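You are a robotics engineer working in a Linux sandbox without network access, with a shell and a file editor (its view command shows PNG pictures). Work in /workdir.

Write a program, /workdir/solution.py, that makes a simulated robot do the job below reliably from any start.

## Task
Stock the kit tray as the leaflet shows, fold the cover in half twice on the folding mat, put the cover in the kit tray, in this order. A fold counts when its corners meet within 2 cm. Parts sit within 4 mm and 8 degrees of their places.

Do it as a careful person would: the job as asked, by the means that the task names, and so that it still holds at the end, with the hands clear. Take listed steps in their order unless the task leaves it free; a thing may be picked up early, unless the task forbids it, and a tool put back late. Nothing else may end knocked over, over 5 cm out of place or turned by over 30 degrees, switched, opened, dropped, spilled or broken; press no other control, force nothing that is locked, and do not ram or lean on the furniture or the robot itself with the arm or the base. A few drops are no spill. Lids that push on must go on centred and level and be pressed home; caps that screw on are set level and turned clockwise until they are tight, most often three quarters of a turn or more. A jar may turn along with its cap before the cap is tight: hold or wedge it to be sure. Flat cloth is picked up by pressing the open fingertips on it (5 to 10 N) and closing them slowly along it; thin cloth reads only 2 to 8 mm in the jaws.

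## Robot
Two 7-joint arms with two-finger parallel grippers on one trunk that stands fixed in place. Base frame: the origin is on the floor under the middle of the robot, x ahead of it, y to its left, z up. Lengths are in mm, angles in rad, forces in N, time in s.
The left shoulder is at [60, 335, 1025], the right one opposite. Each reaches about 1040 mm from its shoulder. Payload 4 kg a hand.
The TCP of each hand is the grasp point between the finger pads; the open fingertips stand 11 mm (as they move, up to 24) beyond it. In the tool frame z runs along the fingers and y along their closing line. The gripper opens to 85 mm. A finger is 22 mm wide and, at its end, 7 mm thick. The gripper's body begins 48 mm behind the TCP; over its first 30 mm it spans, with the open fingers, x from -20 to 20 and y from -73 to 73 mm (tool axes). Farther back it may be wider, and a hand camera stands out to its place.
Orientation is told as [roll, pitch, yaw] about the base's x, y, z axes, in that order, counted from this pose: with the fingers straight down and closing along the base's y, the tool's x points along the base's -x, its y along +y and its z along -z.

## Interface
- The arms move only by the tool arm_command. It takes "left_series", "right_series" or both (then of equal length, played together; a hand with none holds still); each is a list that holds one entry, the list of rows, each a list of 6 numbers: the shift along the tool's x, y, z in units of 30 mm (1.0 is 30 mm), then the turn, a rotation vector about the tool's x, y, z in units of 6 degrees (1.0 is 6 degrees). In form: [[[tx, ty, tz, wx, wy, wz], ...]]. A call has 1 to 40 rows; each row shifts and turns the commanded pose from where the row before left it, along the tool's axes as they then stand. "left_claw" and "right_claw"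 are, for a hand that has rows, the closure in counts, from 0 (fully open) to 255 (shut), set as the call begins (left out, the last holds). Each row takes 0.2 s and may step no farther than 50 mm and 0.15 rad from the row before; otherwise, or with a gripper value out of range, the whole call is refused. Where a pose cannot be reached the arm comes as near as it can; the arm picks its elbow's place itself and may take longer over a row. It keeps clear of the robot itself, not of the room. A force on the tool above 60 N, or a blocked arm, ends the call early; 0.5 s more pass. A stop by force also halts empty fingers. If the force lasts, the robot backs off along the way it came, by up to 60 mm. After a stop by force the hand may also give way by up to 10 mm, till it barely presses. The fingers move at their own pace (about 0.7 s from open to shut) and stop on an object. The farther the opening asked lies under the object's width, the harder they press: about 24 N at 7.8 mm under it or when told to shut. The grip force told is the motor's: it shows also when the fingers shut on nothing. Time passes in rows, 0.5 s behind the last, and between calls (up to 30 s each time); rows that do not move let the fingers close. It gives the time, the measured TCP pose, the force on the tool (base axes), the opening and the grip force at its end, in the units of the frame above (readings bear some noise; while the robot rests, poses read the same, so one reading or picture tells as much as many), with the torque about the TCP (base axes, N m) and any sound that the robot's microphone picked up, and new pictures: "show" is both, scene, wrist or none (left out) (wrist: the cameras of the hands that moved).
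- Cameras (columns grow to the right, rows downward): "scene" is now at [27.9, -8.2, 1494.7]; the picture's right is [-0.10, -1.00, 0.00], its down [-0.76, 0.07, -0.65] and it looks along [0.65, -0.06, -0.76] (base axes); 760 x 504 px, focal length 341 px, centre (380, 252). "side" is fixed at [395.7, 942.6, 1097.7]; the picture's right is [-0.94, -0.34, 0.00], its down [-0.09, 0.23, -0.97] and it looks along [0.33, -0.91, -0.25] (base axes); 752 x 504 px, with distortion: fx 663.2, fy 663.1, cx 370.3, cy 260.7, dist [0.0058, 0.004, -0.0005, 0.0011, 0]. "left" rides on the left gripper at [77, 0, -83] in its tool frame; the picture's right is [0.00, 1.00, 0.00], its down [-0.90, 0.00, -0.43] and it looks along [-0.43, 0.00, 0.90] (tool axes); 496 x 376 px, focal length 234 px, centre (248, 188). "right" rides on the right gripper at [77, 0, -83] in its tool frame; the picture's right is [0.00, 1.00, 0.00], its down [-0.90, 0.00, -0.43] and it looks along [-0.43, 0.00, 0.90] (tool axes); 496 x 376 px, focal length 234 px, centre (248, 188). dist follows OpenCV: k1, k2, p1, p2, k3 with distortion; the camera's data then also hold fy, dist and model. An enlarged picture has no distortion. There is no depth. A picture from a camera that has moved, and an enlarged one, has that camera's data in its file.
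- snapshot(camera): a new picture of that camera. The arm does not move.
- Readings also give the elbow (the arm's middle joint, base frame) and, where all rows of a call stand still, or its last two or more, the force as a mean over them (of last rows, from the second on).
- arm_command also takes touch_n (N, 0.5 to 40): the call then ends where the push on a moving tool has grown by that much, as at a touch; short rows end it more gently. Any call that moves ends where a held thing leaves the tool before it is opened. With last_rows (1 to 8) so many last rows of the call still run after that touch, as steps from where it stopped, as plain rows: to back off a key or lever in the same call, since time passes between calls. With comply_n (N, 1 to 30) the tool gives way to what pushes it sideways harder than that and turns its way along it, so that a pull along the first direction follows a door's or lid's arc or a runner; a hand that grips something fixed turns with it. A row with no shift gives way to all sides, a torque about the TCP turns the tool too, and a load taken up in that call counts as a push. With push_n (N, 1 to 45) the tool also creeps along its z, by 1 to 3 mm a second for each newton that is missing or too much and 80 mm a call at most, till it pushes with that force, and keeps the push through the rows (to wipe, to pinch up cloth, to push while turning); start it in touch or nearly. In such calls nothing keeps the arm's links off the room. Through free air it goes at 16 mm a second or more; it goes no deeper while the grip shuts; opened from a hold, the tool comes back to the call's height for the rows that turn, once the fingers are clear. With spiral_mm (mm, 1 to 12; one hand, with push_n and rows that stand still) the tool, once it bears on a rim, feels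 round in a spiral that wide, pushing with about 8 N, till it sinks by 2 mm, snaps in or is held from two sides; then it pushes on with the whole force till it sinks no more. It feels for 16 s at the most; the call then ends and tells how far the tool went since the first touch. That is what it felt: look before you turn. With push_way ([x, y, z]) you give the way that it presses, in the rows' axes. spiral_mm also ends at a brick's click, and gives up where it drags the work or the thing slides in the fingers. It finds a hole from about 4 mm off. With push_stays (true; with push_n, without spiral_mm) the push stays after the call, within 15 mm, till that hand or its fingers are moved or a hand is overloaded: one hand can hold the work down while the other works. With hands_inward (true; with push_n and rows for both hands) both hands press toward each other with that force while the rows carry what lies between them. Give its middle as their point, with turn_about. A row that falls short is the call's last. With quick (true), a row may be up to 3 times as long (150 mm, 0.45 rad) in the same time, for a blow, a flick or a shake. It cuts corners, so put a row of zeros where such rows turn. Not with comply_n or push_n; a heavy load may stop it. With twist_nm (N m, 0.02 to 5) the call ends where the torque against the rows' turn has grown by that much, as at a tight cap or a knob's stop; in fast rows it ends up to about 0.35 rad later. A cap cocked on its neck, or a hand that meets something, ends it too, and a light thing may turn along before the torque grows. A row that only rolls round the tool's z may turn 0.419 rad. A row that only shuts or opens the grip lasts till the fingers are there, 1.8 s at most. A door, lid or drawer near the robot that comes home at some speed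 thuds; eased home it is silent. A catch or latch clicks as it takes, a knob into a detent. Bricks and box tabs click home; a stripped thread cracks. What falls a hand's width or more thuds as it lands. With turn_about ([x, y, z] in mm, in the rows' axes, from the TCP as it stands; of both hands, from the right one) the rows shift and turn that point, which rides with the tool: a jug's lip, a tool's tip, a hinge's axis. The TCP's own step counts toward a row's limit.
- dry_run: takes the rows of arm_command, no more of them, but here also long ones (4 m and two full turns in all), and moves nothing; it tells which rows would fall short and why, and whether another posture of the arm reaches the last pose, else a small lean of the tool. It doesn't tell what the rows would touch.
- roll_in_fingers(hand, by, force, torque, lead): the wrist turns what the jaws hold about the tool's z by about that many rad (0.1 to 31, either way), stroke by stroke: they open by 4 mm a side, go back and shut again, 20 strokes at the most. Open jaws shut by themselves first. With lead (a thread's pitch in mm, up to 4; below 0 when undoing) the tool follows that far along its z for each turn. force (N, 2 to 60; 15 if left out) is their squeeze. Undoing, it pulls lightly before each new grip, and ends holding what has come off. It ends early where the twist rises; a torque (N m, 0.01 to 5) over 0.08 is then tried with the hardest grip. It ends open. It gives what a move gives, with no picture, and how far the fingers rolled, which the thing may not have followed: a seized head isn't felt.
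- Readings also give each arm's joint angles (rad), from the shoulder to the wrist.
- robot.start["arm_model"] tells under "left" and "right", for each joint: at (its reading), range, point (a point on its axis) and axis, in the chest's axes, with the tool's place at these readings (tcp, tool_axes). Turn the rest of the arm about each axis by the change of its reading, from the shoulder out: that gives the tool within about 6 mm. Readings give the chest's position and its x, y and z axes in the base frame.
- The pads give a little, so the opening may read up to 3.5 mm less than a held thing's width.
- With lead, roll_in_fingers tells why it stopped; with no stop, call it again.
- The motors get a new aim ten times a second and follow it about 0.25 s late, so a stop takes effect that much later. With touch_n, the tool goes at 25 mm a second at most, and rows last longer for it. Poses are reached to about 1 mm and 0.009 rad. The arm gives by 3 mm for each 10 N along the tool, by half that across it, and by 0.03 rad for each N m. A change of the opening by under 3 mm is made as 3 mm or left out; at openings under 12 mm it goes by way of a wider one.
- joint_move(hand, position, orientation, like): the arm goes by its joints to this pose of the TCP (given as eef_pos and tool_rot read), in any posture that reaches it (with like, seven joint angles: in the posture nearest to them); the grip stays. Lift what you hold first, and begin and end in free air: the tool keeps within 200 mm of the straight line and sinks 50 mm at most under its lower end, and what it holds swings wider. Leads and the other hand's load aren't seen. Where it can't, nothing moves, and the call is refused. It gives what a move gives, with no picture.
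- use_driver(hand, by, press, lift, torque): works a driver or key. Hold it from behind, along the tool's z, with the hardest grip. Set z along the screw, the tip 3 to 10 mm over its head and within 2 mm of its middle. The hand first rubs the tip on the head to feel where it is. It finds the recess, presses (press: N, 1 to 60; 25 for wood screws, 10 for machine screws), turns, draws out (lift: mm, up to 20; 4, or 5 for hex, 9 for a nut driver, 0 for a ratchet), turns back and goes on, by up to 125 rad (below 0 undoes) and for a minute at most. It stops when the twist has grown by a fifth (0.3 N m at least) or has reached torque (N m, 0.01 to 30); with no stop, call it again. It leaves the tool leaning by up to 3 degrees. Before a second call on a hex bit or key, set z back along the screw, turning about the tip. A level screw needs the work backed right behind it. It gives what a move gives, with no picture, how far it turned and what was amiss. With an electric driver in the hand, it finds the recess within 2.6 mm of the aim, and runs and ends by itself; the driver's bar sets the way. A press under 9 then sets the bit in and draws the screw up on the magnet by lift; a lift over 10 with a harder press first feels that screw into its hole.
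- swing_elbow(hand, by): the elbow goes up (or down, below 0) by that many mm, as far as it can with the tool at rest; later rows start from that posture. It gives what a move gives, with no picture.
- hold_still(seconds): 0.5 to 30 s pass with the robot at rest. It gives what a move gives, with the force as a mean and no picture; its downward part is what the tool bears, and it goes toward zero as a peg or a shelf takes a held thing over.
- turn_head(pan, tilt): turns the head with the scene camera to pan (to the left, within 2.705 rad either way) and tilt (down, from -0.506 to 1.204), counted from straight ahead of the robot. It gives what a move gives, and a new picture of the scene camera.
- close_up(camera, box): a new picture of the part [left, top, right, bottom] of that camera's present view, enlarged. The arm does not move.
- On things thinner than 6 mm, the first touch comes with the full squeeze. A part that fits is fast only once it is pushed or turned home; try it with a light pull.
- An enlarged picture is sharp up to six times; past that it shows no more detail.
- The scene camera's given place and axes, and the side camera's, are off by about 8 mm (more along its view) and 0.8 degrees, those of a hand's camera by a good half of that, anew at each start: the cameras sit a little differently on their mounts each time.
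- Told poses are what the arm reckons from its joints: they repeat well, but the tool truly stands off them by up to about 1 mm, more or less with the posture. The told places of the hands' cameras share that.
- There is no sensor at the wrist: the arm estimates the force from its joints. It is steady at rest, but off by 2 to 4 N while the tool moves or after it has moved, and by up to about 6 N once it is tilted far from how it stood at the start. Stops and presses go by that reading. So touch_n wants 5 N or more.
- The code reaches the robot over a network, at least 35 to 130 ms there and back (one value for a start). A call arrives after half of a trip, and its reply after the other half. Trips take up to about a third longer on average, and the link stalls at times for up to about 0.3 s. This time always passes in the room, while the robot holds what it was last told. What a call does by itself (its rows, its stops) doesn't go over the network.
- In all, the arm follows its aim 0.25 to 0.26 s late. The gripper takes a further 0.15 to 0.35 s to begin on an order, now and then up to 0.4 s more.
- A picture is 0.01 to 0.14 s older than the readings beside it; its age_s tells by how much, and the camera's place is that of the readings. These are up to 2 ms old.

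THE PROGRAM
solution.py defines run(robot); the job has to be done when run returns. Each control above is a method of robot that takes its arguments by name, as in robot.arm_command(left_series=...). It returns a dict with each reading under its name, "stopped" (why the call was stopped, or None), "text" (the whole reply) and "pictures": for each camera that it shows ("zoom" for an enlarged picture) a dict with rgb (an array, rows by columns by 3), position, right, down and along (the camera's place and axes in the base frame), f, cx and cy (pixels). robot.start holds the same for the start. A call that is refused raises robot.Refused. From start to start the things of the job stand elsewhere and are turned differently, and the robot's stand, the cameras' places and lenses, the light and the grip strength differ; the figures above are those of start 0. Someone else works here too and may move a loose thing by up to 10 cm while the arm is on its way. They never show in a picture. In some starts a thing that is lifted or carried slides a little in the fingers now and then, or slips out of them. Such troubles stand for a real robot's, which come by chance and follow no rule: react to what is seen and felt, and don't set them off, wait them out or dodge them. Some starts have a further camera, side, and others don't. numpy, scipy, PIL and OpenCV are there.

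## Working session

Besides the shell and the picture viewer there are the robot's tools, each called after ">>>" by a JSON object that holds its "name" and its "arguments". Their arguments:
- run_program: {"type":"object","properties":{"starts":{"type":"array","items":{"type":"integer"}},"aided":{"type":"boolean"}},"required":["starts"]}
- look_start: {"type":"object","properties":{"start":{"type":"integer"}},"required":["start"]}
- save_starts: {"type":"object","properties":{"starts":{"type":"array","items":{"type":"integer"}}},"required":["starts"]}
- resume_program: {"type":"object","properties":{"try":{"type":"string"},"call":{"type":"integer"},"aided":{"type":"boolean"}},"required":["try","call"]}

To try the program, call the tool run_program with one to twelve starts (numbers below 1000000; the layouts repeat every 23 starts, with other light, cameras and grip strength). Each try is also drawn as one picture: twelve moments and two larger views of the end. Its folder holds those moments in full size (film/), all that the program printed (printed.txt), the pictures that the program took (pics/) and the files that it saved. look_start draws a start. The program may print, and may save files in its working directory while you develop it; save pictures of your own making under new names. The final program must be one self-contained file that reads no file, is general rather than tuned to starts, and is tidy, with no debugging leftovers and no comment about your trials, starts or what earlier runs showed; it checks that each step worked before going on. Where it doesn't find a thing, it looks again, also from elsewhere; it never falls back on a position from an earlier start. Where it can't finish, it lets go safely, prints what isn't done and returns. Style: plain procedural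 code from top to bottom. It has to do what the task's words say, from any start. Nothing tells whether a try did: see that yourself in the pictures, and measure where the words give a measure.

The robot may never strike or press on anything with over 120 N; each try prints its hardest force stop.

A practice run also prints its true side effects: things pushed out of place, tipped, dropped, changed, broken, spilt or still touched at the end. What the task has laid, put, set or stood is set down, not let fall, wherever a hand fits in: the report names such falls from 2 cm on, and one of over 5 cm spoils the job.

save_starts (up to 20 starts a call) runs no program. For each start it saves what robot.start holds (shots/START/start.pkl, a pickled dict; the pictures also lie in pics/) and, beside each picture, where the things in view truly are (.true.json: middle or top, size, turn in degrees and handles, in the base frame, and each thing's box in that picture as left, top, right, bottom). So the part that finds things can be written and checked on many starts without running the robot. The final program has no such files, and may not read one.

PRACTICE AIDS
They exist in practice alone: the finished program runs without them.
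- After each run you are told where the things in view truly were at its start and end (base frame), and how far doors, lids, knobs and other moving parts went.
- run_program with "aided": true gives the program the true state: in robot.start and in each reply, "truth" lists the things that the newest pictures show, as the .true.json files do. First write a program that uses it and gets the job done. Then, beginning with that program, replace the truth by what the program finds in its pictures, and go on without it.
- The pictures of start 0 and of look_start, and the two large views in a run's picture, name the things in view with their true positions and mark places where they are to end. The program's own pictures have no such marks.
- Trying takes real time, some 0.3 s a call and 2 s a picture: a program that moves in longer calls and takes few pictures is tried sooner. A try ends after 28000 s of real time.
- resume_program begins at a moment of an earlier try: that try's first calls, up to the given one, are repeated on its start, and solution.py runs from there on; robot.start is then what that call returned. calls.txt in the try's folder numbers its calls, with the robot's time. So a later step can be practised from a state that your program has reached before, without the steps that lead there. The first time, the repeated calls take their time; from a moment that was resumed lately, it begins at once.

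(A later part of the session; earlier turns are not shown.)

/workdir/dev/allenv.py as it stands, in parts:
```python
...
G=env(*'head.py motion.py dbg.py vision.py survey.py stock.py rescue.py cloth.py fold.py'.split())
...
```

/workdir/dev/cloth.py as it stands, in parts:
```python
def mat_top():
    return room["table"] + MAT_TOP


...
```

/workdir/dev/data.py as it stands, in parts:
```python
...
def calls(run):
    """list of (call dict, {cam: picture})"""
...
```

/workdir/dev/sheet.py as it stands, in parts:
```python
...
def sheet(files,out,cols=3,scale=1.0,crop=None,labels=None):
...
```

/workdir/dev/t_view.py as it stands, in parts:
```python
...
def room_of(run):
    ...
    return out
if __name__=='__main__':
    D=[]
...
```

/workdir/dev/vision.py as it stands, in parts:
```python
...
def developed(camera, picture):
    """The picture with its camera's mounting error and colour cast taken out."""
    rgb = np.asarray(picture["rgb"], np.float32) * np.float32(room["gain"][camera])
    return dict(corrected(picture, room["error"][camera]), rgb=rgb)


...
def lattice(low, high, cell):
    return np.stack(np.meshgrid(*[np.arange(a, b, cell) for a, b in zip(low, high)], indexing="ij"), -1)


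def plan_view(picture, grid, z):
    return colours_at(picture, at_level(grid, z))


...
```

View /tmp/a.png

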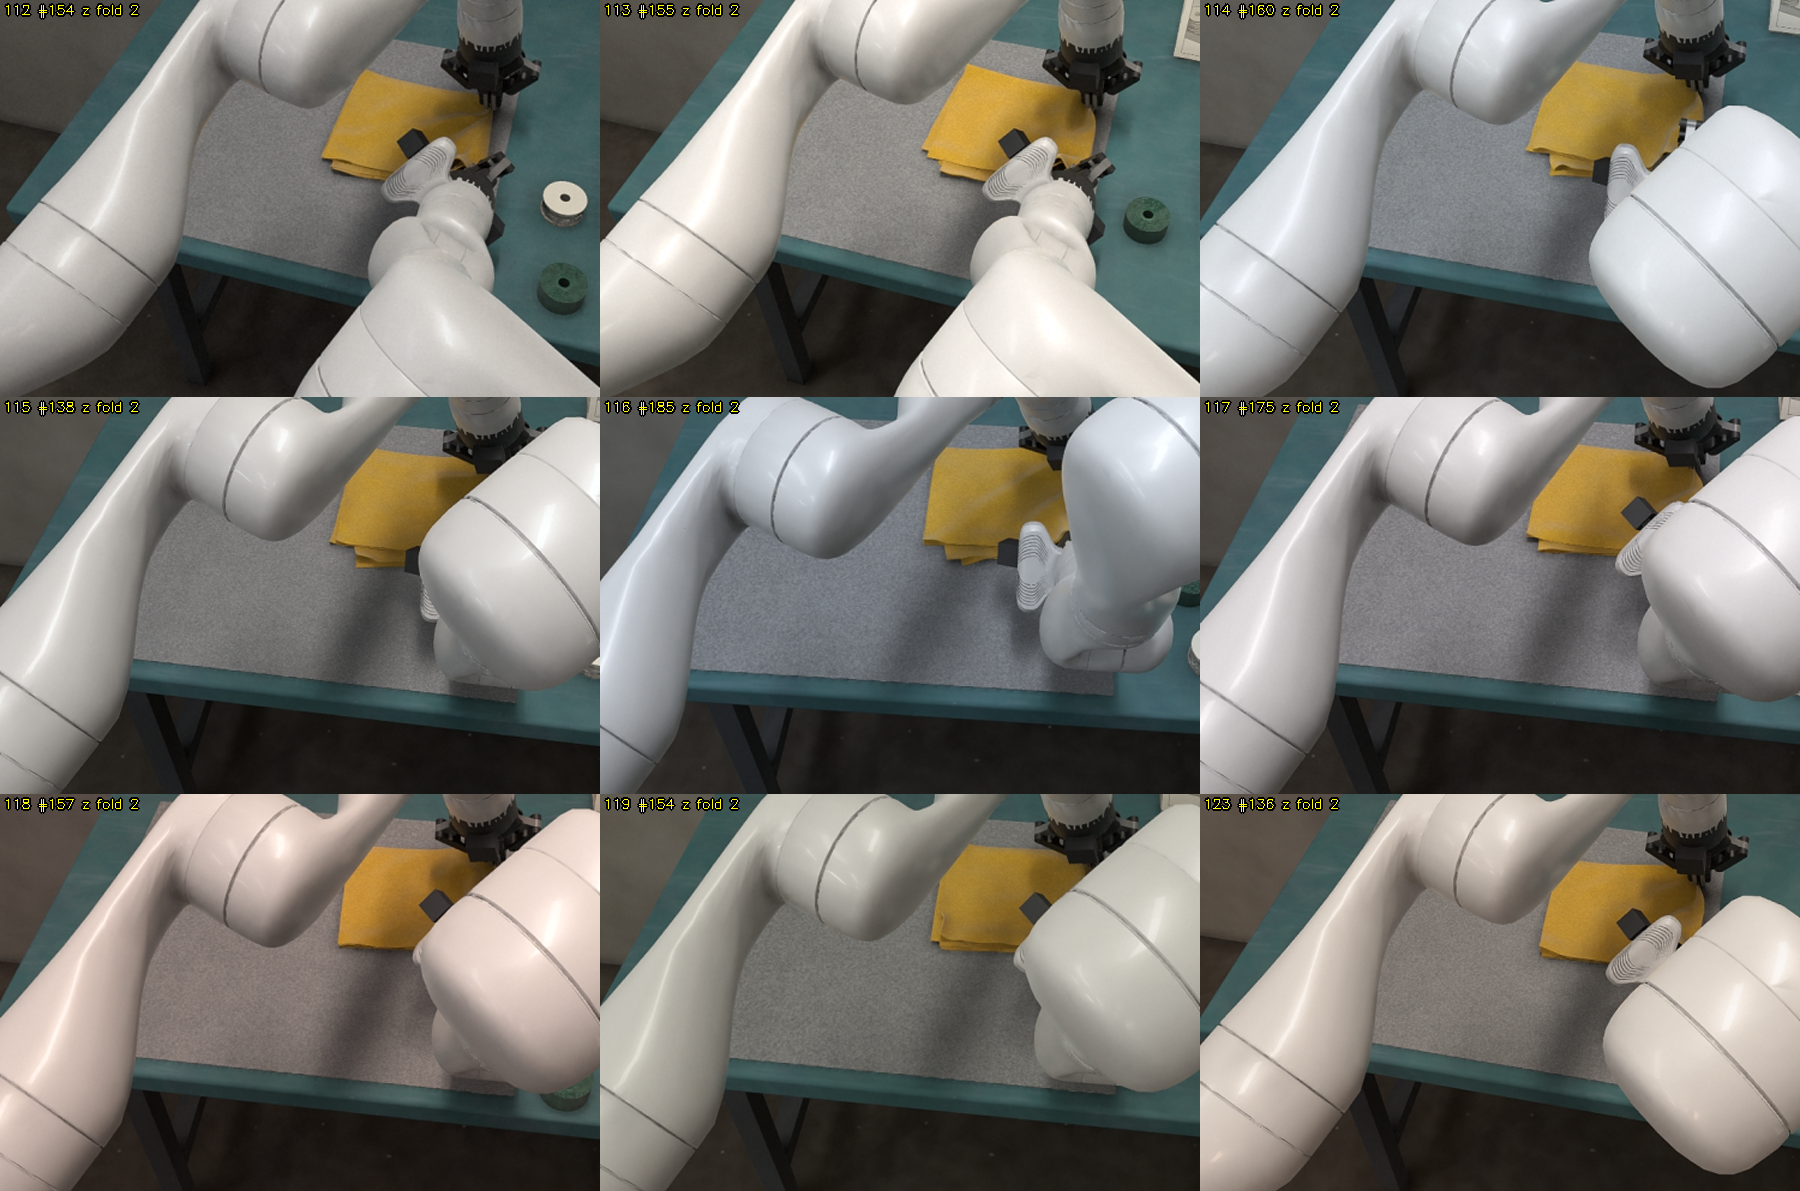

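```bash
cd /workdir; for s in runs/051_start* runs/050_start*; do echo "== $s"; grep -E "^C (delta|corners|again|not done)" $s/log.txt | tail -n 9 | cut -c1-120; done
```

```text
== runs/051_start100
C not done the cover could not be spread out
== runs/051_start101
C not done the cover could not be spread out
== runs/051_start102
C delta end w85.3 735,-145 -2,0,1 -17,-1,0 -8,-1,8 gap 17
C corners [16.03 -6.91] [[4.0, -5.0]] way [-8.1 -3.6]
C delta seen w85.3 735,-145 -2,0,1 -17,-1,0 -8,-1,8 gap 17
C delta top pinch 2.4 w2.4 735,-145 -2,0,1 -16,-1,0 -10,-19,7 gap 23
C corners [ 13.95 -18.89] [[6.0, -3.0]] way [-4.9  9.6]
C delta seen w84.8 735,-145 -2,0,1 -16,0,0 -10,-21,5 gap 24
C delta top pinch 2.4 w2.4 735,-146 -2,0,1 -16,0,0 -12,-19,6 gap 23
C corners [ 8.12 -8.49] [[6.0, -4.0]] way [ 1.1 -1.6]
C delta seen w85.3 735,-146 -2,0,1 -16,0,0 -14,-1,3 gap 16
== runs/051_start103
C corners [ 1.33 -9.08] [[1.0, -2.0]] way [3.5 0.8]
C delta seen w36.4 699,169 -1,0,2 -2,-2,2 -3,-3,4 gap 6
C delta pinched w6.8 698,164 -1,0,2 -3,-3,2 -3,-6,4 gap 8
C delta end w85.2 733,-243 -3,-3,1 -3,-3,3 -3,-4,5 gap 7
C corners [ 4.34 -9.89] [[6.0, -3.0]] way [4.7 0.8]
C delta seen w85.2 733,-243 -3,-3,1 -3,-3,3 -3,-4,5 gap 7
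== runs/051_start104
C corners [ -0.31 -27.67] [[8.0, -0.0]] way [11.5 21.6]
C delta seen w35.6 674,210 -2,-3,1 -2,-3,3 -9,-25,0 gap 27
C delta top pinch 2.0 w35.6 674,210 -2,-3,1 -3,-3,2 -8,-46,0 gap 47
C corners [6.51 0.84] [[7.0, -1.0]] way [ 3.5 -7.6]
C delta seen w35.6 674,210 -2,-2,1 -3,-2,2 7,3,3 gap 11
C delta pinched w4.1 675,205 -2,-3,1 -2,-2,2 5,-10,5 gap 12
C delta end w85.3 738,-190 -3,-1,1 -4,-1,2 -3,-4,4 gap 6
C corners [ 4.6  -8.83] [[3.0, -3.0]] way [1.5 0. ]
C delta seen w85.3 738,-190 -3,-1,1 -4,-1,2 -3,-4,4 gap 6
== runs/051_start105
C delta end w84.8 715,-258 3,11,2 17,8,3 -1,-15,16 gap 32
C corners [  9.61 -33.64] [[12.0, -4.0]] way [ 6.1 23.2]
C delta seen w84.8 715,-258 3,11,2 17,8,3 -1,-15,16 gap 32
C delta top pinch 3.6 w3.6 716,-259 3,12,2 16,7,4 -3,-34,13 gap 48
C corners [ 15.53 -35.29] [[12.0, -5.0]] way [-0.1 24.4]
C delta seen w84.8 715,-259 3,13,2 17,8,3 -5,-28,9 gap 43
C delta top pinch 2.8 w2.8 716,-258 3,12,2 16,8,3 -6,-29,9 gap 43
C corners [ 14.62 -31.67] [[13.0, -2.0]] way [ 1.9 23.2]
C delta seen w85.2 716,-258 2,13,2 16,12,3 2,-17,7 gap 32
== runs/051_start106
C delta seen w36.3 701,171 8,-1,1 -7,-5,5 -10,-21,1 gap 27
C delta top pinch 2.8 w36.3 701,171 6,-2,2 -7,-12,2 -7,-36,3 gap 37
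C corners [  2.24 -20.84] [[9.0, -5.0], [2.0, -13.0]] way [6.57 8.03]
C delta seen w36.3 701,171 6,-1,1 -8,-7,3 -5,-11,6 gap 16
C delta top pinch 2.5 w36.3 701,171 6,-2,2 -7,-7,4 9,-34,23 gap 42
C corners [ 38.55 -22.87] [[11.0, -3.0], [3.0, -13.0]] way [-28.41  10.88]
C delta seen w36.3 701,171 6,-2,1 -7,-6,4 24,-6,26 gap 38
C again
C not done the cover could not be spread out
== runs/051_start107
C corners [  1.98 -22.43] [[1.0, -3.0]] way [ 2.3 13.4]
C delta seen w35.6 699,167 -5,-8,2 -10,0,3 -4,-21,4 gap 22
C again
C corners [ 2.8  -7.55] [[3.0, -4.0]] way [ 3.5 -2. ]
C delta seen w36.8 691,154 4,13,2 2,11,3 0,11,3 gap 14
C delta pinched w3.2 691,153 3,10,3 1,6,3 -1,3,2 gap 11
C delta end w84.8 731,-245 2,2,1 1,1,2 0,1,4 gap 4
C corners [  6.19 -10.73] [[6.0, -6.0]] way [ 3.1 -1.6]
C delta seen w84.8 731,-245 2,2,1 1,1,2 0,1,4 gap 4
== runs/051_start108
C corners [ 12.09 -42.14] [[6.0, -9.0]] way [-2.9 27.2]
C delta seen w36.5 701,49 -5,-3,3 10,-5,14 8,-25,30 gap 40
C delta top pinch 3.5 w36.5 701,49 -4,-3,3 9,-4,12 -6,-31,20 gap 37
C corners [ 3.65 -5.1 ] [[8.0, -1.0]] way [ 7.5 -2. ]
C delta seen w36.5 700,49 -4,-3,3 10,0,14 0,14,20 gap 24
C delta pinched w2.5 700,47 -5,-3,3 8,1,13 -6,7,14 gap 17
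C delta end w84.8 739,-357 -6,-2,1 5,2,11 -8,11,13 gap 19
C corners [ 7.98 -9.87] [[11.0, -7.0]] way [ 6.7 -3.6]
C delta seen w84.8 739,-357 -6,-2,1 5,2,11 -8,11,13 gap 19
== runs/051_start109
C corners [ 4.48 -7.88] [[5.0, -3.0]] way [ 4.3 -1.2]
C delta seen w36.5 674,197 7,16,2 3,14,1 1,10,4 gap 18
C delta pinched w2.7 674,195 6,13,1 1,10,0 -1,2,3 gap 14
C delta end w85.1 727,-203 4,9,2 1,8,1 0,0,3 gap 10
C corners [  6.8  -13.21] [[7.0, -6.0]] way [3.9 1.2]
C delta seen w85.1 727,-203 4,9,2 1,8,1 0,0,3 gap 10
== runs/051_start110
C corners [  2.86 -36.74] [[22.0, -2.0], [14.0, -11.0], [4.0, -30.0]] way [13.53 16.85]
C delta seen w36.3 694,161 3,-4,2 -11,-6,12 -16,-28,2 gap 32
C again
C corners [  0.2  -12.56] [[3.0, -5.0]] way [6.3 1.2]
C delta seen w36.3 707,160 -1,6,7 -6,3,6 -11,-1,9 gap 14
C delta pinched w3.5 707,158 -2,4,7 -7,0,6 -11,-4,9 gap 15
C delta end w85.1 737,-245 -3,2,7 -7,0,6 -9,-2,10 gap 14
C corners [ 6.06 -8.79] [[7.0, -5.0]] way [ 4.3 -2. ]
C delta seen w85.1 737,-245 -3,2,7 -7,0,6 -9,-2,10 gap 14
== runs/051_start111
C corners [ 14.41 -11.79] [[7.0, -13.0]] way [-4.1 -7.6]
C delta seen w36.4 683,147 -3,3,4 11,10,2 6,8,1 gap 16
C delta top pinch 2.0 w36.4 684,146 -3,3,5 12,8,8 10,-6,0 gap 17
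C corners [  9.71 -22.04] [[7.0, -13.0]] way [1.1 2.8]
C delta seen w36.4 684,146 -3,3,4 11,9,8 -1,-1,4 gap 16
C delta pinched w5.6 684,146 -4,3,4 11,8,9 -1,-1,4 gap 17
C delta end w85.2 714,-258 -4,1,3 12,5,10 2,-6,1 gap 18
C corners [ 10.52 -19.9 ] [[5.0, -9.0]] way [-1.7  5. ]
C delta seen w85.2 714,-258 -4,1,3 12,5,10 2,-6,1 gap 18
== runs/050_start62
C delta seen w36.4 711,50 -10,3,13 -25,-16,9 -24,-11,18 gap 32
C delta top pinch 3.2 w36.4 711,50 -7,3,15 -22,-17,9 -6,-22,29 gap 37
C delta seen w36.4 711,50 -9,3,14 -24,-16,9 -14,-4,20 gap 30
== runs/050_start79
C delta seen w36.3 653,244 4,18,-1 4,14,0 -5,2,2 gap 19
C delta top pinch 2.3 w36.3 655,243 2,19,-1 1,11,0 2,-14,15 gap 37
C delta seen w36.3 654,243 4,19,1 3,14,2 2,11,7 gap 19
C delta pinched w3.6 656,239 1,17,2 0,10,3 -2,7,6 gap 17
C delta end w85.1 718,-160 2,14,3 1,7,3 -1,-1,7 gap 16
C delta seen w85.1 718,-160 2,14,3 1,7,3 -1,-1,7 gap 16
C delta top pinch 2.0 w2.0 718,-161 2,15,1 2,6,2 11,-16,18 gap 36
C delta seen w85.1 718,-160 2,14,3 0,7,3 4,11,9 gap 15
== runs/050_start90
C not done the reel could not be put into the tray
C delta seen w36.3 652,254 6,-2,2 0,-11,4 0,-9,13 gap 16
C delta pinched w3.1 653,254 5,-2,2 0,-11,4 -1,-18,12 gap 22
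C delta end w85.0 722,-155 3,2,0 -3,-4,5 -9,-17,12 gap 25
C delta seen w85.0 722,-155 3,2,0 -3,-4,5 -9,-17,12 gap 25
C delta top pinch 2.0 w2.0 722,-156 3,3,0 -4,-7,5 0,-27,8 gap 31
C delta seen w84.6 722,-156 2,3,0 -4,-2,5 1,-1,13 gap 14
== runs/050_start91
C delta seen w36.4 664,196 9,17,0 11,9,2 8,8,12 gap 19
C delta pinched w2.3 664,194 8,15,1 11,7,3 7,1,12 gap 18
C delta end w85.3 737,-189 8,13,3 10,5,4 5,-8,13 gap 23
C delta seen w85.3 737,-189 8,13,3 10,5,4 5,-8,13 gap 23
C delta top pinch 3.1 w3.1 737,-190 9,12,7 10,-1,5 9,-19,10 gap 31
C delta seen w85.3 737,-190 8,14,1 9,6,3 7,4,15 gap 17
== runs/050_start92
C delta seen w35.6 699,167 -5,-5,2 -4,-3,3 -4,-4,6 gap 8
C delta pinched w3.9 698,162 -5,-5,2 -3,-4,4 -4,-7,6 gap 10
C delta end w85.3 734,-242 -6,-4,2 -4,-2,3 -4,-1,6 gap 7
C delta seen w85.3 734,-242 -6,-4,2 -4,-2,3 -4,-1,6 gap 7
== runs/050_start93
C delta seen w36.5 699,111 -1,1,4 -7,-2,5 -6,-25,5 gap 26
C delta top pinch 2.4 w36.5 699,111 -1,-1,7 -7,-5,9 -7,-43,5 gap 44
C delta seen w36.5 699,111 -2,0,1 -8,4,3 -4,6,2 gap 9
C delta pinched w1.9 698,105 -2,0,1 -9,3,3 -7,-6,5 gap 10
C delta end w85.3 718,-319 -3,1,1 -12,7,3 -8,-2,5 gap 14
C delta seen w85.3 718,-319 -3,1,1 -12,7,3 -8,-2,5 gap 14
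== runs/050_start94
C delta seen w36.0 688,155 -3,0,2 8,3,1 7,8,11 gap 16
C delta top pinch 4.4 w36.0 688,155 -2,0,5 12,0,4 12,-3,11 gap 17
C delta seen w36.0 688,155 -3,1,1 2,2,2 -3,3,7 gap 8
C delta pinched w2.4 688,155 -2,-2,2 4,-3,4 -1,-14,9 gap 17
C delta end w85.2 748,-245 -3,0,3 3,-1,4 -3,-11,10 gap 15
C delta seen w85.2 748,-245 -3,0,3 3,-1,4 -3,-11,10 gap 15
C delta top pinch 2.0 w2.0 748,-246 -2,0,5 8,-9,6 10,-31,31 gap 45
C delta seen w84.8 748,-245 -3,0,2 5,0,4 1,-3,14 gap 14
== runs/050_start95
C delta seen w36.5 692,164 1,-2,2 -13,-7,4 -22,-34,8 gap 41
C delta top pinch 6.0 w36.5 692,164 1,-6,6 -20,-39,11 -15,-60,27 gap 67
C delta seen w36.5 692,164 1,-1,2 -9,7,4 -5,-7,19 gap 21
C delta top pinch 2.8 w36.5 692,164 1,-2,2 -10,1,4 16,-13,20 gap 34
C delta seen w36.5 692,164 1,-1,2 -5,18,3 2,4,20 gap 23
C delta pinched w4.0 692,158 1,-1,2 -5,19,2 0,4,17 gap 22
C delta end w85.2 734,-260 0,0,1 -3,31,2 -6,14,12 gap 31
C delta seen w85.2 734,-260 0,0,1 -3,31,2 -6,14,12 gap 31
== runs/050_start96
C delta top pinch 2.1 w36.5 701,170 3,-6,2 -10,-7,11 3,-23,18 gap 29
C delta seen w36.5 701,170 2,-5,1 -11,-7,9 -3,-11,25 gap 27
C delta pinched w3.2 700,168 4,-7,0 -9,-14,9 -5,-30,16 gap 34
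C delta end w85.1 726,-250 3,-7,1 -11,-13,9 -8,-29,17 gap 35
C delta seen w85.1 726,-250 3,-7,1 -11,-13,9 -8,-29,17 gap 35
C delta top pinch 2.9 w2.9 727,-249 3,-8,1 -10,-14,8 21,-26,10 gap 35
C delta seen w85.1 727,-249 3,-6,1 -12,-11,10 22,10,16 gap 40
C delta top pinch 2.1 w2.1 728,-249 2,-6,1 -11,-10,9 24,-17,15 gap 36
C delta seen w84.7 728,-249 2,-6,2 -16,-10,6 -6,-8,22 gap 24
== runs/050_start97
C delta seen w36.4 677,147 7,-2,1 8,5,19 -2,-17,5 gap 28
C delta top pinch 2.1 w36.4 677,147 6,-3,1 7,5,18 1,-47,2 gap 55
C delta seen w36.4 677,147 6,-3,1 8,7,18 3,-9,11 gap 21
C delta top pinch 2.4 w36.4 677,147 6,-3,2 8,3,19 5,-20,7 gap 26
C delta seen w36.4 677,147 5,-3,1 5,8,13 7,11,14 gap 19
C delta pinched w3.1 677,146 4,-3,1 4,5,14 6,-3,12 gap 15
C delta end w85.0 712,-267 1,-5,1 -2,1,13 0,-7,11 gap 14
C delta seen w85.0 712,-267 1,-5,1 -2,1,13 0,-7,11 gap 14
== runs/050_start98
C delta top pinch 2.4 w35.5 697,169 2,-4,6 1,-12,15 8,-21,21 gap 31
C delta seen w35.5 697,168 2,-2,4 -6,-5,3 3,1,17 gap 18
C delta top pinch 3.2 w35.5 697,169 2,-4,4 -5,-7,2 11,-11,10 gap 18
C delta seen w35.5 697,168 2,-2,3 -7,-3,0 -4,0,14 gap 15
C delta pinched w6.5 697,167 2,-3,3 -8,-6,1 -6,-11,11 gap 17
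C delta end w85.2 734,-241 2,-3,4 -8,-9,2 -8,-15,10 gap 20
C delta seen w85.2 734,-241 2,-3,4 -8,-9,2 -8,-15,10 gap 20
C delta top pinch 2.4 w2.4 734,-241 3,-3,5 -7,-9,2 2,-26,17 gap 31
C delta seen w85.2 734,-241 2,-2,4 -8,-8,2 1,-1,11 gap 15
== runs/050_start99
C delta top pinch 2.0 w36.0 689,216 -32,-23,0 -27,-12,5 -6,-16,12 gap 39
C delta seen w36.0 689,216 -32,-22,0 -30,-11,1 -18,-6,13 gap 39
C delta pinched w0.0 689,216 -32,-23,0 -30,-11,1 -20,-15,14 gap 39
C delta end w84.8 689,216 -32,-22,0 -30,-11,1 -20,-14,14 gap 39
C delta pinched w3.3 688,205 -32,-23,0 -31,-12,1 -20,-18,14 gap 39
C delta end w85.1 735,-216 -32,-21,0 -32,-10,0 -23,-17,12 gap 38
C delta seen w85.1 735,-216 -32,-21,0 -32,-10,0 -23,-17,12 gap 38
C delta top pinch 2.3 w2.3 736,-217 -32,-21,0 -33,-12,1 -14,-25,13 gap 38
C delta seen w85.1 736,-217 -33,-20,0 -33,-11,0 -16,-10,13 gap 39
```

```bash
cd /workdir/dev; cat data.py allenv.py; cat t_fold.py | head -60; grep -n "^ROOM" ../runs/052_start112/log.txt | cut -c1-900
```

```text
import json,glob,sys,cv2,numpy as np
sys.path.insert(0,'/workdir/dev')
from cam import load
from sheet import sheet
np.set_printoptions(precision=2,suppress=True,linewidth=200)
def calls(run):
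    """list of (call dict, {cam: picture})"""
    out=[]; files=sorted(glob.glob(run+'/pics/*.png')); nums=sorted({f.split('/')[-1][:3] for f in files})
    C=[json.loads(l) for l in open(run+'/calls.jsonl')]
    if len(nums)==len(C)+1: C=[{'n':0,'tag':'start','truth':None}]+C
    assert len(nums)==len(C),(len(nums),len(C))
    class L(dict):
        def __getitem__(s,k): return load(dict.__getitem__(s,k))
    return [(c,L({f.split('_')[-1][:-4]:f for f in files if f.split('/')[-1][:3]==n})) for c,n in zip(C,nums)]
def env(*files):
    g={}
    for f in files: exec(compile(open('/workdir/dev/'+f).read(),f,'exec'),g)
    return g
M={0:192,1:142,6:192,9:292,11:192,14:192,22:242,2:192,3:192,4:192,5:192,7:242,8:242,10:292,12:242,13:192,15:192,16:92,17:242,18:192,19:192,20:292,21:292}
from data import *
from t_view import room_of
G=env(*'head.py motion.py dbg.py vision.py survey.py stock.py rescue.py cloth.py fold.py'.split())
G['LOG']=lambda *a: print('   ',*a) if G.get('VERB') else None
globals().update({k:v for k,v in G.items() if not k.startswith('__') and k not in('M','C','P')})
import sys,glob,re,numpy as np
def pts(l): return np.array(eval(re.search(r'\[\[.*?\]\]',l).group(0)),float)
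for pat in sys.argv[1:]:
  for d in sorted(glob.glob('/workdir/runs/%s*'%pat)):
    try: L=open(d+'/log.txt').read().split('\n')
    except OSError: continue
    n=0
    for l in L:
        if l.startswith('== spread'): n+=1
        if l.startswith('C flat'):
            o=pts(l); c=o.mean(0)
            idx=[int(np.argmax((o-c)[:,:2]@w)) for w in ((-1,-1),(1,-1),(1,1),(-1,1))]  # NR FR FL NL
            o=o[idx]; ref=np.array([(-174,-207),(174,-207),(174,207),(-174,207)])
            q=o[:,:2]-c[:2]; a=np.arctan2((ref[:,0]*q[:,1]-ref[:,1]*q[:,0]).sum(),(ref*q).sum())
            e=q@np.array([[np.cos(a),-np.sin(a)],[np.sin(a),np.cos(a)]])-ref
            print('\n'+d[14:].replace('_start','/'),'n%d'%(n-1),'flat',' '.join('%d,%d,%d'%(*r,z-743) for r,z in zip(e,o[:,2])),end=''); n=0
        f=lambda v:'%d,%d,%d'%tuple(v)
        if l.startswith('C strip'):
            o=pts(l)[idx]; print(' | strip R',f(o[1]-o[0]),'L',f(o[2]-o[3]),end='')
        if l.startswith(('C packet','C end')):
            o=pts(l)[idx]; print(' |',l[2:5],' '.join(f(p-o[0]) for p in o[1:]),'gap %d'%np.linalg.norm(o[:,None]-o,axis=-1).max(),end='')
print()
17:ROOM {'wall': -566.0, 'stocked': [], 'held': None, 'error': {'left': array([ 3.53,  2.12,  1.19,  3.86, -2.42, -1.75]), 'right': array([-4.04, -2.99, -3.53,  3.05, -2.06, -8.8 ]), 'scene': array([-0.25, -7.61,  2.3 , -1.12, -0.48, -0.74])}, 'gain': {'left': array([1.01, 1.  , 1.  ]), 'right': array([0.97, 1.  , 1.02]), 'scene': array([0.98, 1.  , 1.02])}, 'mat': array([716.83, 292.52,   0.  ]), 'tray': array([ 776.88, -246.85,    0.  ]), 'table': np.float64(740.6791609939796), 'parts': [], 'edge': np.float64(489.098721205247)}
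```

```bash
cd /workdir/dev; cat t_view.py | head -40; cat > t_laid.py <<'EOF'
from allenv import *
import re,pickle
def laid_views(pats):
    out=[]
    for pat in pats:
      for d in sorted(glob.glob('/workdir/runs/%s*'%pat)):
        R=room_of(d); cs={c['n']:(c,p) for c,p in calls(d)}
        L=open(d+'/log.txt').read().split('\n')
        for i,l in enumerate(L):
            if l.startswith('C delta laid'):
                w=l.split(); nr=np.array(eval(w[-6]),float); rel=np.array([(0,0,0)]+[eval(x) for x in w[-5:-2]],float)
                m=next(x for x in L[i:] if x.startswith('C laid')); n=int(m.split()[2][1:])
                G['room'].clear(); G['room'].update(R)
                out.append(dict(run=d[14:],n=n,room=R,pic=developed('scene',cs[n][1]['zoom']),nr=nr,rel=rel,tag=' '.join(w[3:-7])))
    return out
if __name__=='__main__':
    V=laid_views(sys.argv[1:]); pickle.dump(V,open('/tmp/laid.pkl','wb'))
    F=[];Ls=[]
    for v in V:
        G['room'].clear(); G['room'].update(v['room'])
        c=v['nr']+v['rel'][:,:2].mean(0)
        grid=lattice(c-(50,80),c+(80,50),0.4)
        im=np.clip(plan_view(v['pic'],grid,mat_top()+2)[::-1,::-1,::-1]*1.2,0,255).astype(np.uint8).copy()
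        for p,col in zip(v['nr']+v['rel'][:,:2],[(0,0,255),(0,255,0),(255,0,0),(255,255,255)]):
            q=((c+(80,50)-p)/0.4).astype(int); cv2.circle(im,(int(q[1]),int(q[0])),3,col,1)
        F.append(im); Ls.append(v['run'][9:]+' '+v['tag'].replace('off','').replace('roll','').replace('face',''))
    print(V[0]['pic']['f'],V[0]['pic']['rgb'].shape)
    sheet(F,'/tmp/a.png',8,0.75,labels=Ls)
EOF
python t_laid.py 052
```

```text
# dataset of packet corner views
from data import *
import re,pickle,ast
def room_of(run):
    txt=open(run+'/log.txt').read()
    i=txt.rfind('ROOM'); s=txt[i+5:]; 
    # parse up to matching brace
    d=0
    for k,ch in enumerate(s):
        d+=ch=='{'; d-=ch=='}'
        if d==0 and k>0: break
    return eval(s[:k+1],{'array':np.array,'np':np,'float32':np.float32})
def views(run):
    C={c['n']:(c,p) for c,p in calls(run)}
    out=[]
    for l in open(run+'/log.txt'):
        m=re.match(r'C view #(\d+) (\w+) (\w+) (\[.*?\]) (\(.*?\)) (\S+) (\S+) (\[.*\])',l)
        if m:
            n=int(m[1]); c,p=C[n]; c0,p0=C[n-1]
            cov=[t for t in (c0['truth'] or [])+(c['truth'] or []) if t['name']=='cover']
            out.append(dict(run=run,n=n,hand=m[3],frame=np.array(eval(m[4])),spot=eval(m[5]),zoom=p['zoom'],full=p0[m[3]],corners=np.array(cov[0]['own_corners'])[eval(m[8])],cover=cov[0]))
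    return out
if __name__=='__main__':
    D=[]
    for run in sorted(glob.glob('/workdir/runs/050_*')):
        R=room_of(run)
        for v in views(run): v['room']=R; D.append(v)
    pickle.dump(D,open('/tmp/views.pkl','wb')); print(len(D)); print(D[0]['cover']); print(D[0]['zoom']['rgb'].shape, D[0]['zoom']['f']); print(D[0]['room'])
997.6 (504, 760, 3)
```

View /tmp/a.png

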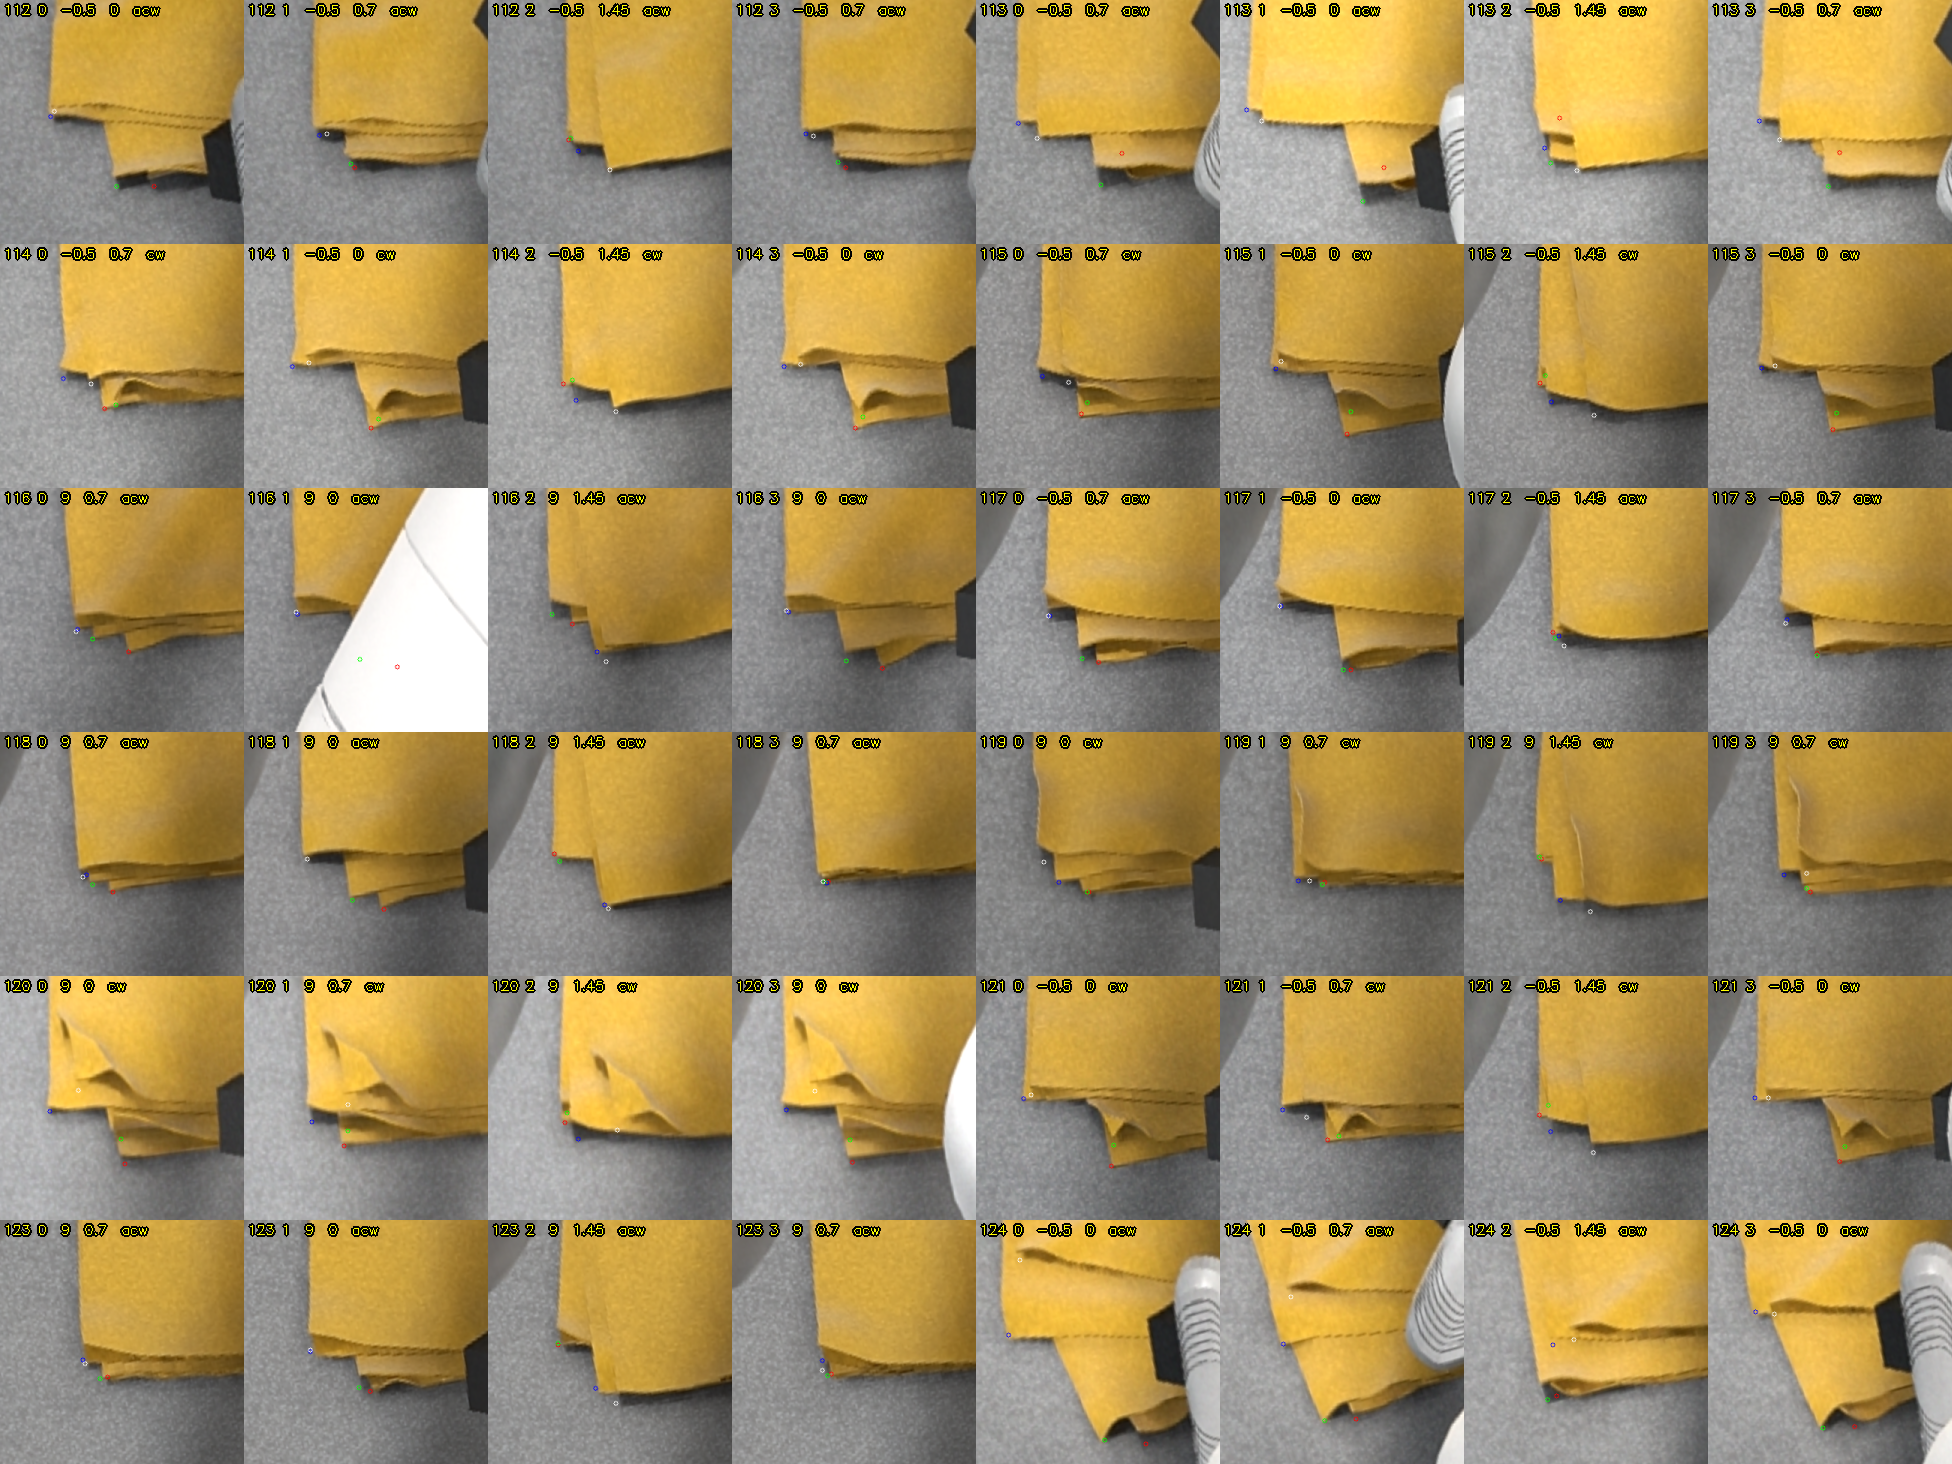

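```bash
cd /workdir/dev; cat t_seq.py | head -40; python t_seq.py 051 052 | cut -c1-260; python t_fold.py 051 | cut -c1-200
```

```text
import sys,glob,re,numpy as np
for pat in sys.argv[1:]:
  for d in sorted(glob.glob('/workdir/runs/%s*'%pat)):
    L=open(d+'/log.txt').read().split('\n'); s=''; op=0; act=None
    for l in L:
        if l.startswith('      cover'): op=float(l.split()[-2])
        if l.startswith('== spread'):
            if l.endswith(' 0'): s+='\n%-7s'%d[14:].replace('_start','/')
            s+=' %d%%'%(op*100); act='T'; cost=''
        if l.startswith('quad') and op>0.85:
            v=re.findall(r'\[([^\[\]]*)\] ragged (\S+)',l)[0]; e=np.array(v[0].split(),float)
            if e[0]<40: s+='(%d,%d r%d)'%(e[1],e[3],float(v[1]))
        if l.startswith('tips') and not l.rstrip().endswith('[]'): act='E'; cost=l.split('best')[1].split()[0]
        if l.startswith('width'): s+=' -%s%s:%d->'%(act,cost,float(l.split()[1]))
        if l.startswith('C flat'):
            o=np.array(eval(re.search(r'\[\[.*?\]\]',l).group(0)),float); s+=' FLAT'
    print(s,end='')
print()

051/100 24% -T:523-> 52% -E2.2:372-> 61% -E7.7:408-> 62% -E3.8:313-> 97% -E2.4:356-> 94%(-32,-19 r19) -E1.7:369-> 96%(-21,-11 r12) -T:521-> 54% -E2.8:377-> 95%(-14,-19 r16) -E2.5:357->
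051/101 23% -T:377-> 57% -E3.4:319-> 98% -E4.4:318-> 99% -E3.4:319-> 98% -E4.6:316-> 99% -E3.2:300-> 97% -T:508-> 24% -T:251-> 35% -E6.3:363->
051/102 19% 19% -T:387-> 50% -E5.7:320-> 89%(-106,-57 r30) -E3.6:324-> 97% -E3.9:317-> 100% -E2.0:387-> 98%(-7,2 r10) FLAT
051/102 25% 22% -T:507-> 56% -E1.4:350-> 96%(-22,3 r21) -E2.9:378-> 97%(-10,1 r9) FLAT
051/103 23% -T:472-> 51% -E2.7:362-> 86%(-30,-2 r13) -E1.2:375-> 97%(-10,0 r14) FLAT
051/104 22% -T:323-> 55% -E5.8:315-> 75% -E1.5:380-> 97%(-11,0 r11) FLAT
051/105 21% -T:358-> 34% -E4.5:343-> 90%(-51,9 r28) -E1.5:382-> 96%(-9,1 r8) FLAT
051/105 26% -T:419-> 64% -E3.2:304-> 97% -E5.0:315-> 98% -E4.8:318-> 97% -E2.5:366-> 97%(-21,6 r17) -E3.5:370-> 98%(-6,0 r7) FLAT
051/105 24% -T:400-> 55% -E3.1:382-> 96%(-14,0 r18) FLAT
051/106 21% -T:474-> 51% -E5.0:355-> 96%(-27,0 r21) -E2.9:381-> 97%(-5,1 r6) FLAT
051/106 25% -T:233-> 38% -E4.5:420-> 61% -E6.3:283-> 90%(-101,43 r32) -E4.1:382-> 96%(-7,0 r7) FLAT
051/106 25% -T:244-> 36% -E5.0:402-> 46% -E3.6:402-> 61% -E7.2:415-> 46% -E4.2:385-> 35% -E5.3:477-> 33% -T:499-> 51% -E3.6:370-> 91%(-52,0 r21) -E2.4:384->
051/107 27% -T:454-> 52% -E4.7:325-> 100% -E1.3:382-> 97%(-10,0 r14) FLAT
051/107 25% -T:263-> 38% -E4.5:412-> 42% -E3.9:362-> 99%(-8,-2 r12) FLAT
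051/107 24% -T:224-> 34% -E4.6:444-> 44% -E5.1:364-> 94%(-8,0 r43) -E1.0:378-> 99%(-4,1 r12) FLAT
051/108 28% -T:497-> 50% -E4.4:357-> 92%(-51,4 r22) -E2.4:380-> 98%(-10,1 r14) FLAT
051/108 25% -T:241-> 36% -E4.0:362-> 40% -E6.9:406-> 59% -E5.4:436-> 45% -E3.7:369-> 94%(-29,2 r25) -E2.2:375-> 88%(-27,-26 r32) -T:521-> 55% -E2.1:369-> 96%(-9,-1 r9) FLAT
051/109 22% -T:490-> 65% -E2.2:372-> 97%(-20,7 r13) -E1.3:381-> 98%(-10,-1 r10) FLAT
051/110 22% -T:473-> 51% -E4.5:355-> 94%(-40,-2 r27) -E2.7:377-> 99%(-8,2 r7) FLAT
051/110 26% -T:362-> 50% -E4.1:382-> 56% -E5.9:372-> 93%(-41,0 r28) -E1.7:381-> 97%(-14,0 r10) FLAT
051/111 25% -T:396-> 49% -E4.1:343-> 53% -T:523-> 53% -E2.0:371-> 97%(-16,1 r10) FLAT
052/112 24% -T:435-> 48% -E3.6:376-> 88%(-28,3 r22) -E1.8:379-> 98%(-11,1 r10) FLAT
052/113 22% -T:460-> 50% -E2.7:373-> 95%(-26,2 r23) -E1.8:382-> 97%(-12,1 r12) FLAT
052/114 27% -T:437-> 59% -E3.4:318-> 96% -E2.6:374-> 98%(-15,0 r13) FLAT
052/115 23% -T:504-> 52% -E1.3:385-> 99%(-10,1 r15) FLAT
052/116 20% -T:450-> 50% -E4.1:316-> 98% -E3.7:375-> 97%(-21,0 r16) -E1.5:375-> 97%(-10,0 r14) FLAT
052/117 25% -T:365-> 59% -E4.1:323-> 99% -E3.0:380-> 98%(-9,1 r20) -E1.3:378-> 96%(-9,0 r9) FLAT
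052/118 24% -T:477-> 50% -E2.3:372-> 87%(-71,-17 r40) -E4.3:381-> 97%(-15,0 r12) FLAT
052/119 24% -T:485-> 50% -E4.0:374-> 96%(-15,-2 r20) -E3.6:364-> 97%(-7,1 r10) FLAT
052/120 24% -T:520-> 53% -E1.7:376-> 89%(-13,0 r10) -E1.4:389-> 97%(-15,0 r16) FLAT
052/121 24% -T:455-> 68% -E1.7:381-> 98%(-6,0 r13) FLAT
052/123 24% -T:520-> 50% -E2.1:389-> 96%(-9,-1 r9) FLAT
052/124 23% -T:364-> 85% -E2.8:374-> 96%(-20,-5 r19) -E3.8:351-> 92%(-31,-19 r24) -E2.2:353-> 95%(-24,-13 r13) -E3.7:348-> 99%(-13,0 r13) FLAT

051/102 n6 flat -1,0,-2 3,2,1 0,-4,14 -2,1,1 | strip R 7,-2,-6 L 13,-1,-10 | pac 4,-2,1 -12,-13,-4 -21,-23,0 gap 32
051/102 n4 flat -1,0,-2 1,6,2 -1,-6,15 1,0,0 | strip R 5,10,0 L 8,4,-3 | pac 0,-1,1 -13,-5,2 -23,-27,0 gap 35 | end -2,0,1 -17,-1,0 -8,-1,8 gap 17
051/103 n3 flat 4,-2,0 -3,4,15 0,-4,17 0,2,0 | strip R 0,-2,-4 L 9,-4,-8 | pac -1,0,2 -2,-2,2 -3,-3,4 gap 5 | end -3,-3,1 -3,-3,3 -3,-4,5 gap 7
051/104 n3 flat 1,-1,1 -1,2,14 -1,-3,14 1,2,0 | strip R 11,1,-12 L 2,3,-1 | pac -2,-3,1 -2,-3,3 -9,-25,0 gap 26 | end -3,-1,1 -4,-1,2 -3,-4,4 gap 6
051/105 n3 flat 3,0,0 -2,2,14 -2,-2,14 2,0,0 | strip R 7,-4,-8 L 5,3,-2 | pac 24,1,3 -17,-12,-7 -19,-25,-7 gap 51
051/105 n6 flat 1,0,8 -3,7,0 3,-5,10 -1,-3,0 | strip R 3,6,-8 L 3,8,0 | pac 2,-4,2 4,-4,15 -6,-25,2 gap 26
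051/105 n2 flat 4,5,8 5,4,8 -14,-15,14 5,5,5 | strip R 5,-7,-9 L 16,-8,-17 | pac 7,17,0 21,10,3 11,7,24 gap 27 | end 7,16,1 20,9,3 -2,-2,14 gap 26 | end 3,11,2 17,8,3 -1,-15,16 gap 31
051/106 n3 flat -2,0,0 0,7,4 0,-4,13 0,-2,10 | strip R 3,9,-1 L 10,7,-21 | pac -2,-4,0 -15,-4,10 -25,-31,13 gap 41
051/106 n4 flat -1,-1,0 0,7,4 0,-6,12 1,0,0 | strip R 8,7,0 L 3,1,-3 | pac 8,-1,1 -7,-5,5 -10,-21,1 gap 26
051/107 n3 flat -1,-2,5 -3,12,17 1,-5,13 4,-3,1 | strip R 8,4,-12 L 8,6,-8 | pac 4,-2,10 -10,-3,6 -20,-27,1 gap 35
051/107 n3 flat 0,-3,-2 -5,9,18 5,-3,6 0,-3,1 | strip R -10,10,-5 L 8,10,-14 | pac -5,-8,3 -10,-2,4 -15,-23,3 gap 27
051/107 n4 flat 3,1,0 -3,2,17 0,-2,13 0,0,0 | strip R 1,-8,-1 L 6,-2,-2 | pac 4,13,2 2,11,3 0,11,3 gap 13 | end 2,2,1 1,1,2 0,1,4 gap 4
051/108 n3 flat 0,-3,0 -6,14,19 6,-7,2 0,-3,8 | strip R 11,2,-10 L 3,4,-20 | pac -1,-2,13 -10,-8,15 -17,-30,14 gap 37
051/108 n8 flat 4,2,0 -2,8,14 0,-10,5 -1,0,6 | strip R 7,-13,-7 L -8,-17,-15 | pac -5,-3,2 7,0,11 10,5,14 gap 20 | end -6,-2,1 5,2,11 -8,11,13 gap 18
051/109 n3 flat 0,3,-1 4,1,0 -4,-6,14 0,0,0 | strip R 1,-7,-2 L 3,0,-4 | pac 7,16,2 3,14,1 1,10,4 gap 17 | end 4,9,2 1,8,1 0,0,3 gap 10
051/110 n3 flat -3,-1,4 1,8,4 -3,-5,14 5,0,0 | strip R 5,5,-2 L 9,3,-12 | pac 3,-4,2 -11,-6,12 -16,-28,2 gap 32
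051/110 n4 flat 4,5,9 2,1,3 -7,-9,15 0,2,0 | strip R 1,-13,-15 L 3,-1,-1 | pac -1,6,7 -6,3,6 -11,-1,9 gap 14 | end -3,2,7 -7,0,6 -9,-2,10 gap 13
051/111 n4 flat 6,2,1 -2,7,14 0,-11,0 -4,2,0 | strip R 8,-8,-16 L 1,-4,-1 | pac -3,3,4 11,10,2 6,8,1 gap 15 | end -4,1,3 12,5,10 2,-6,1 gap 17
```

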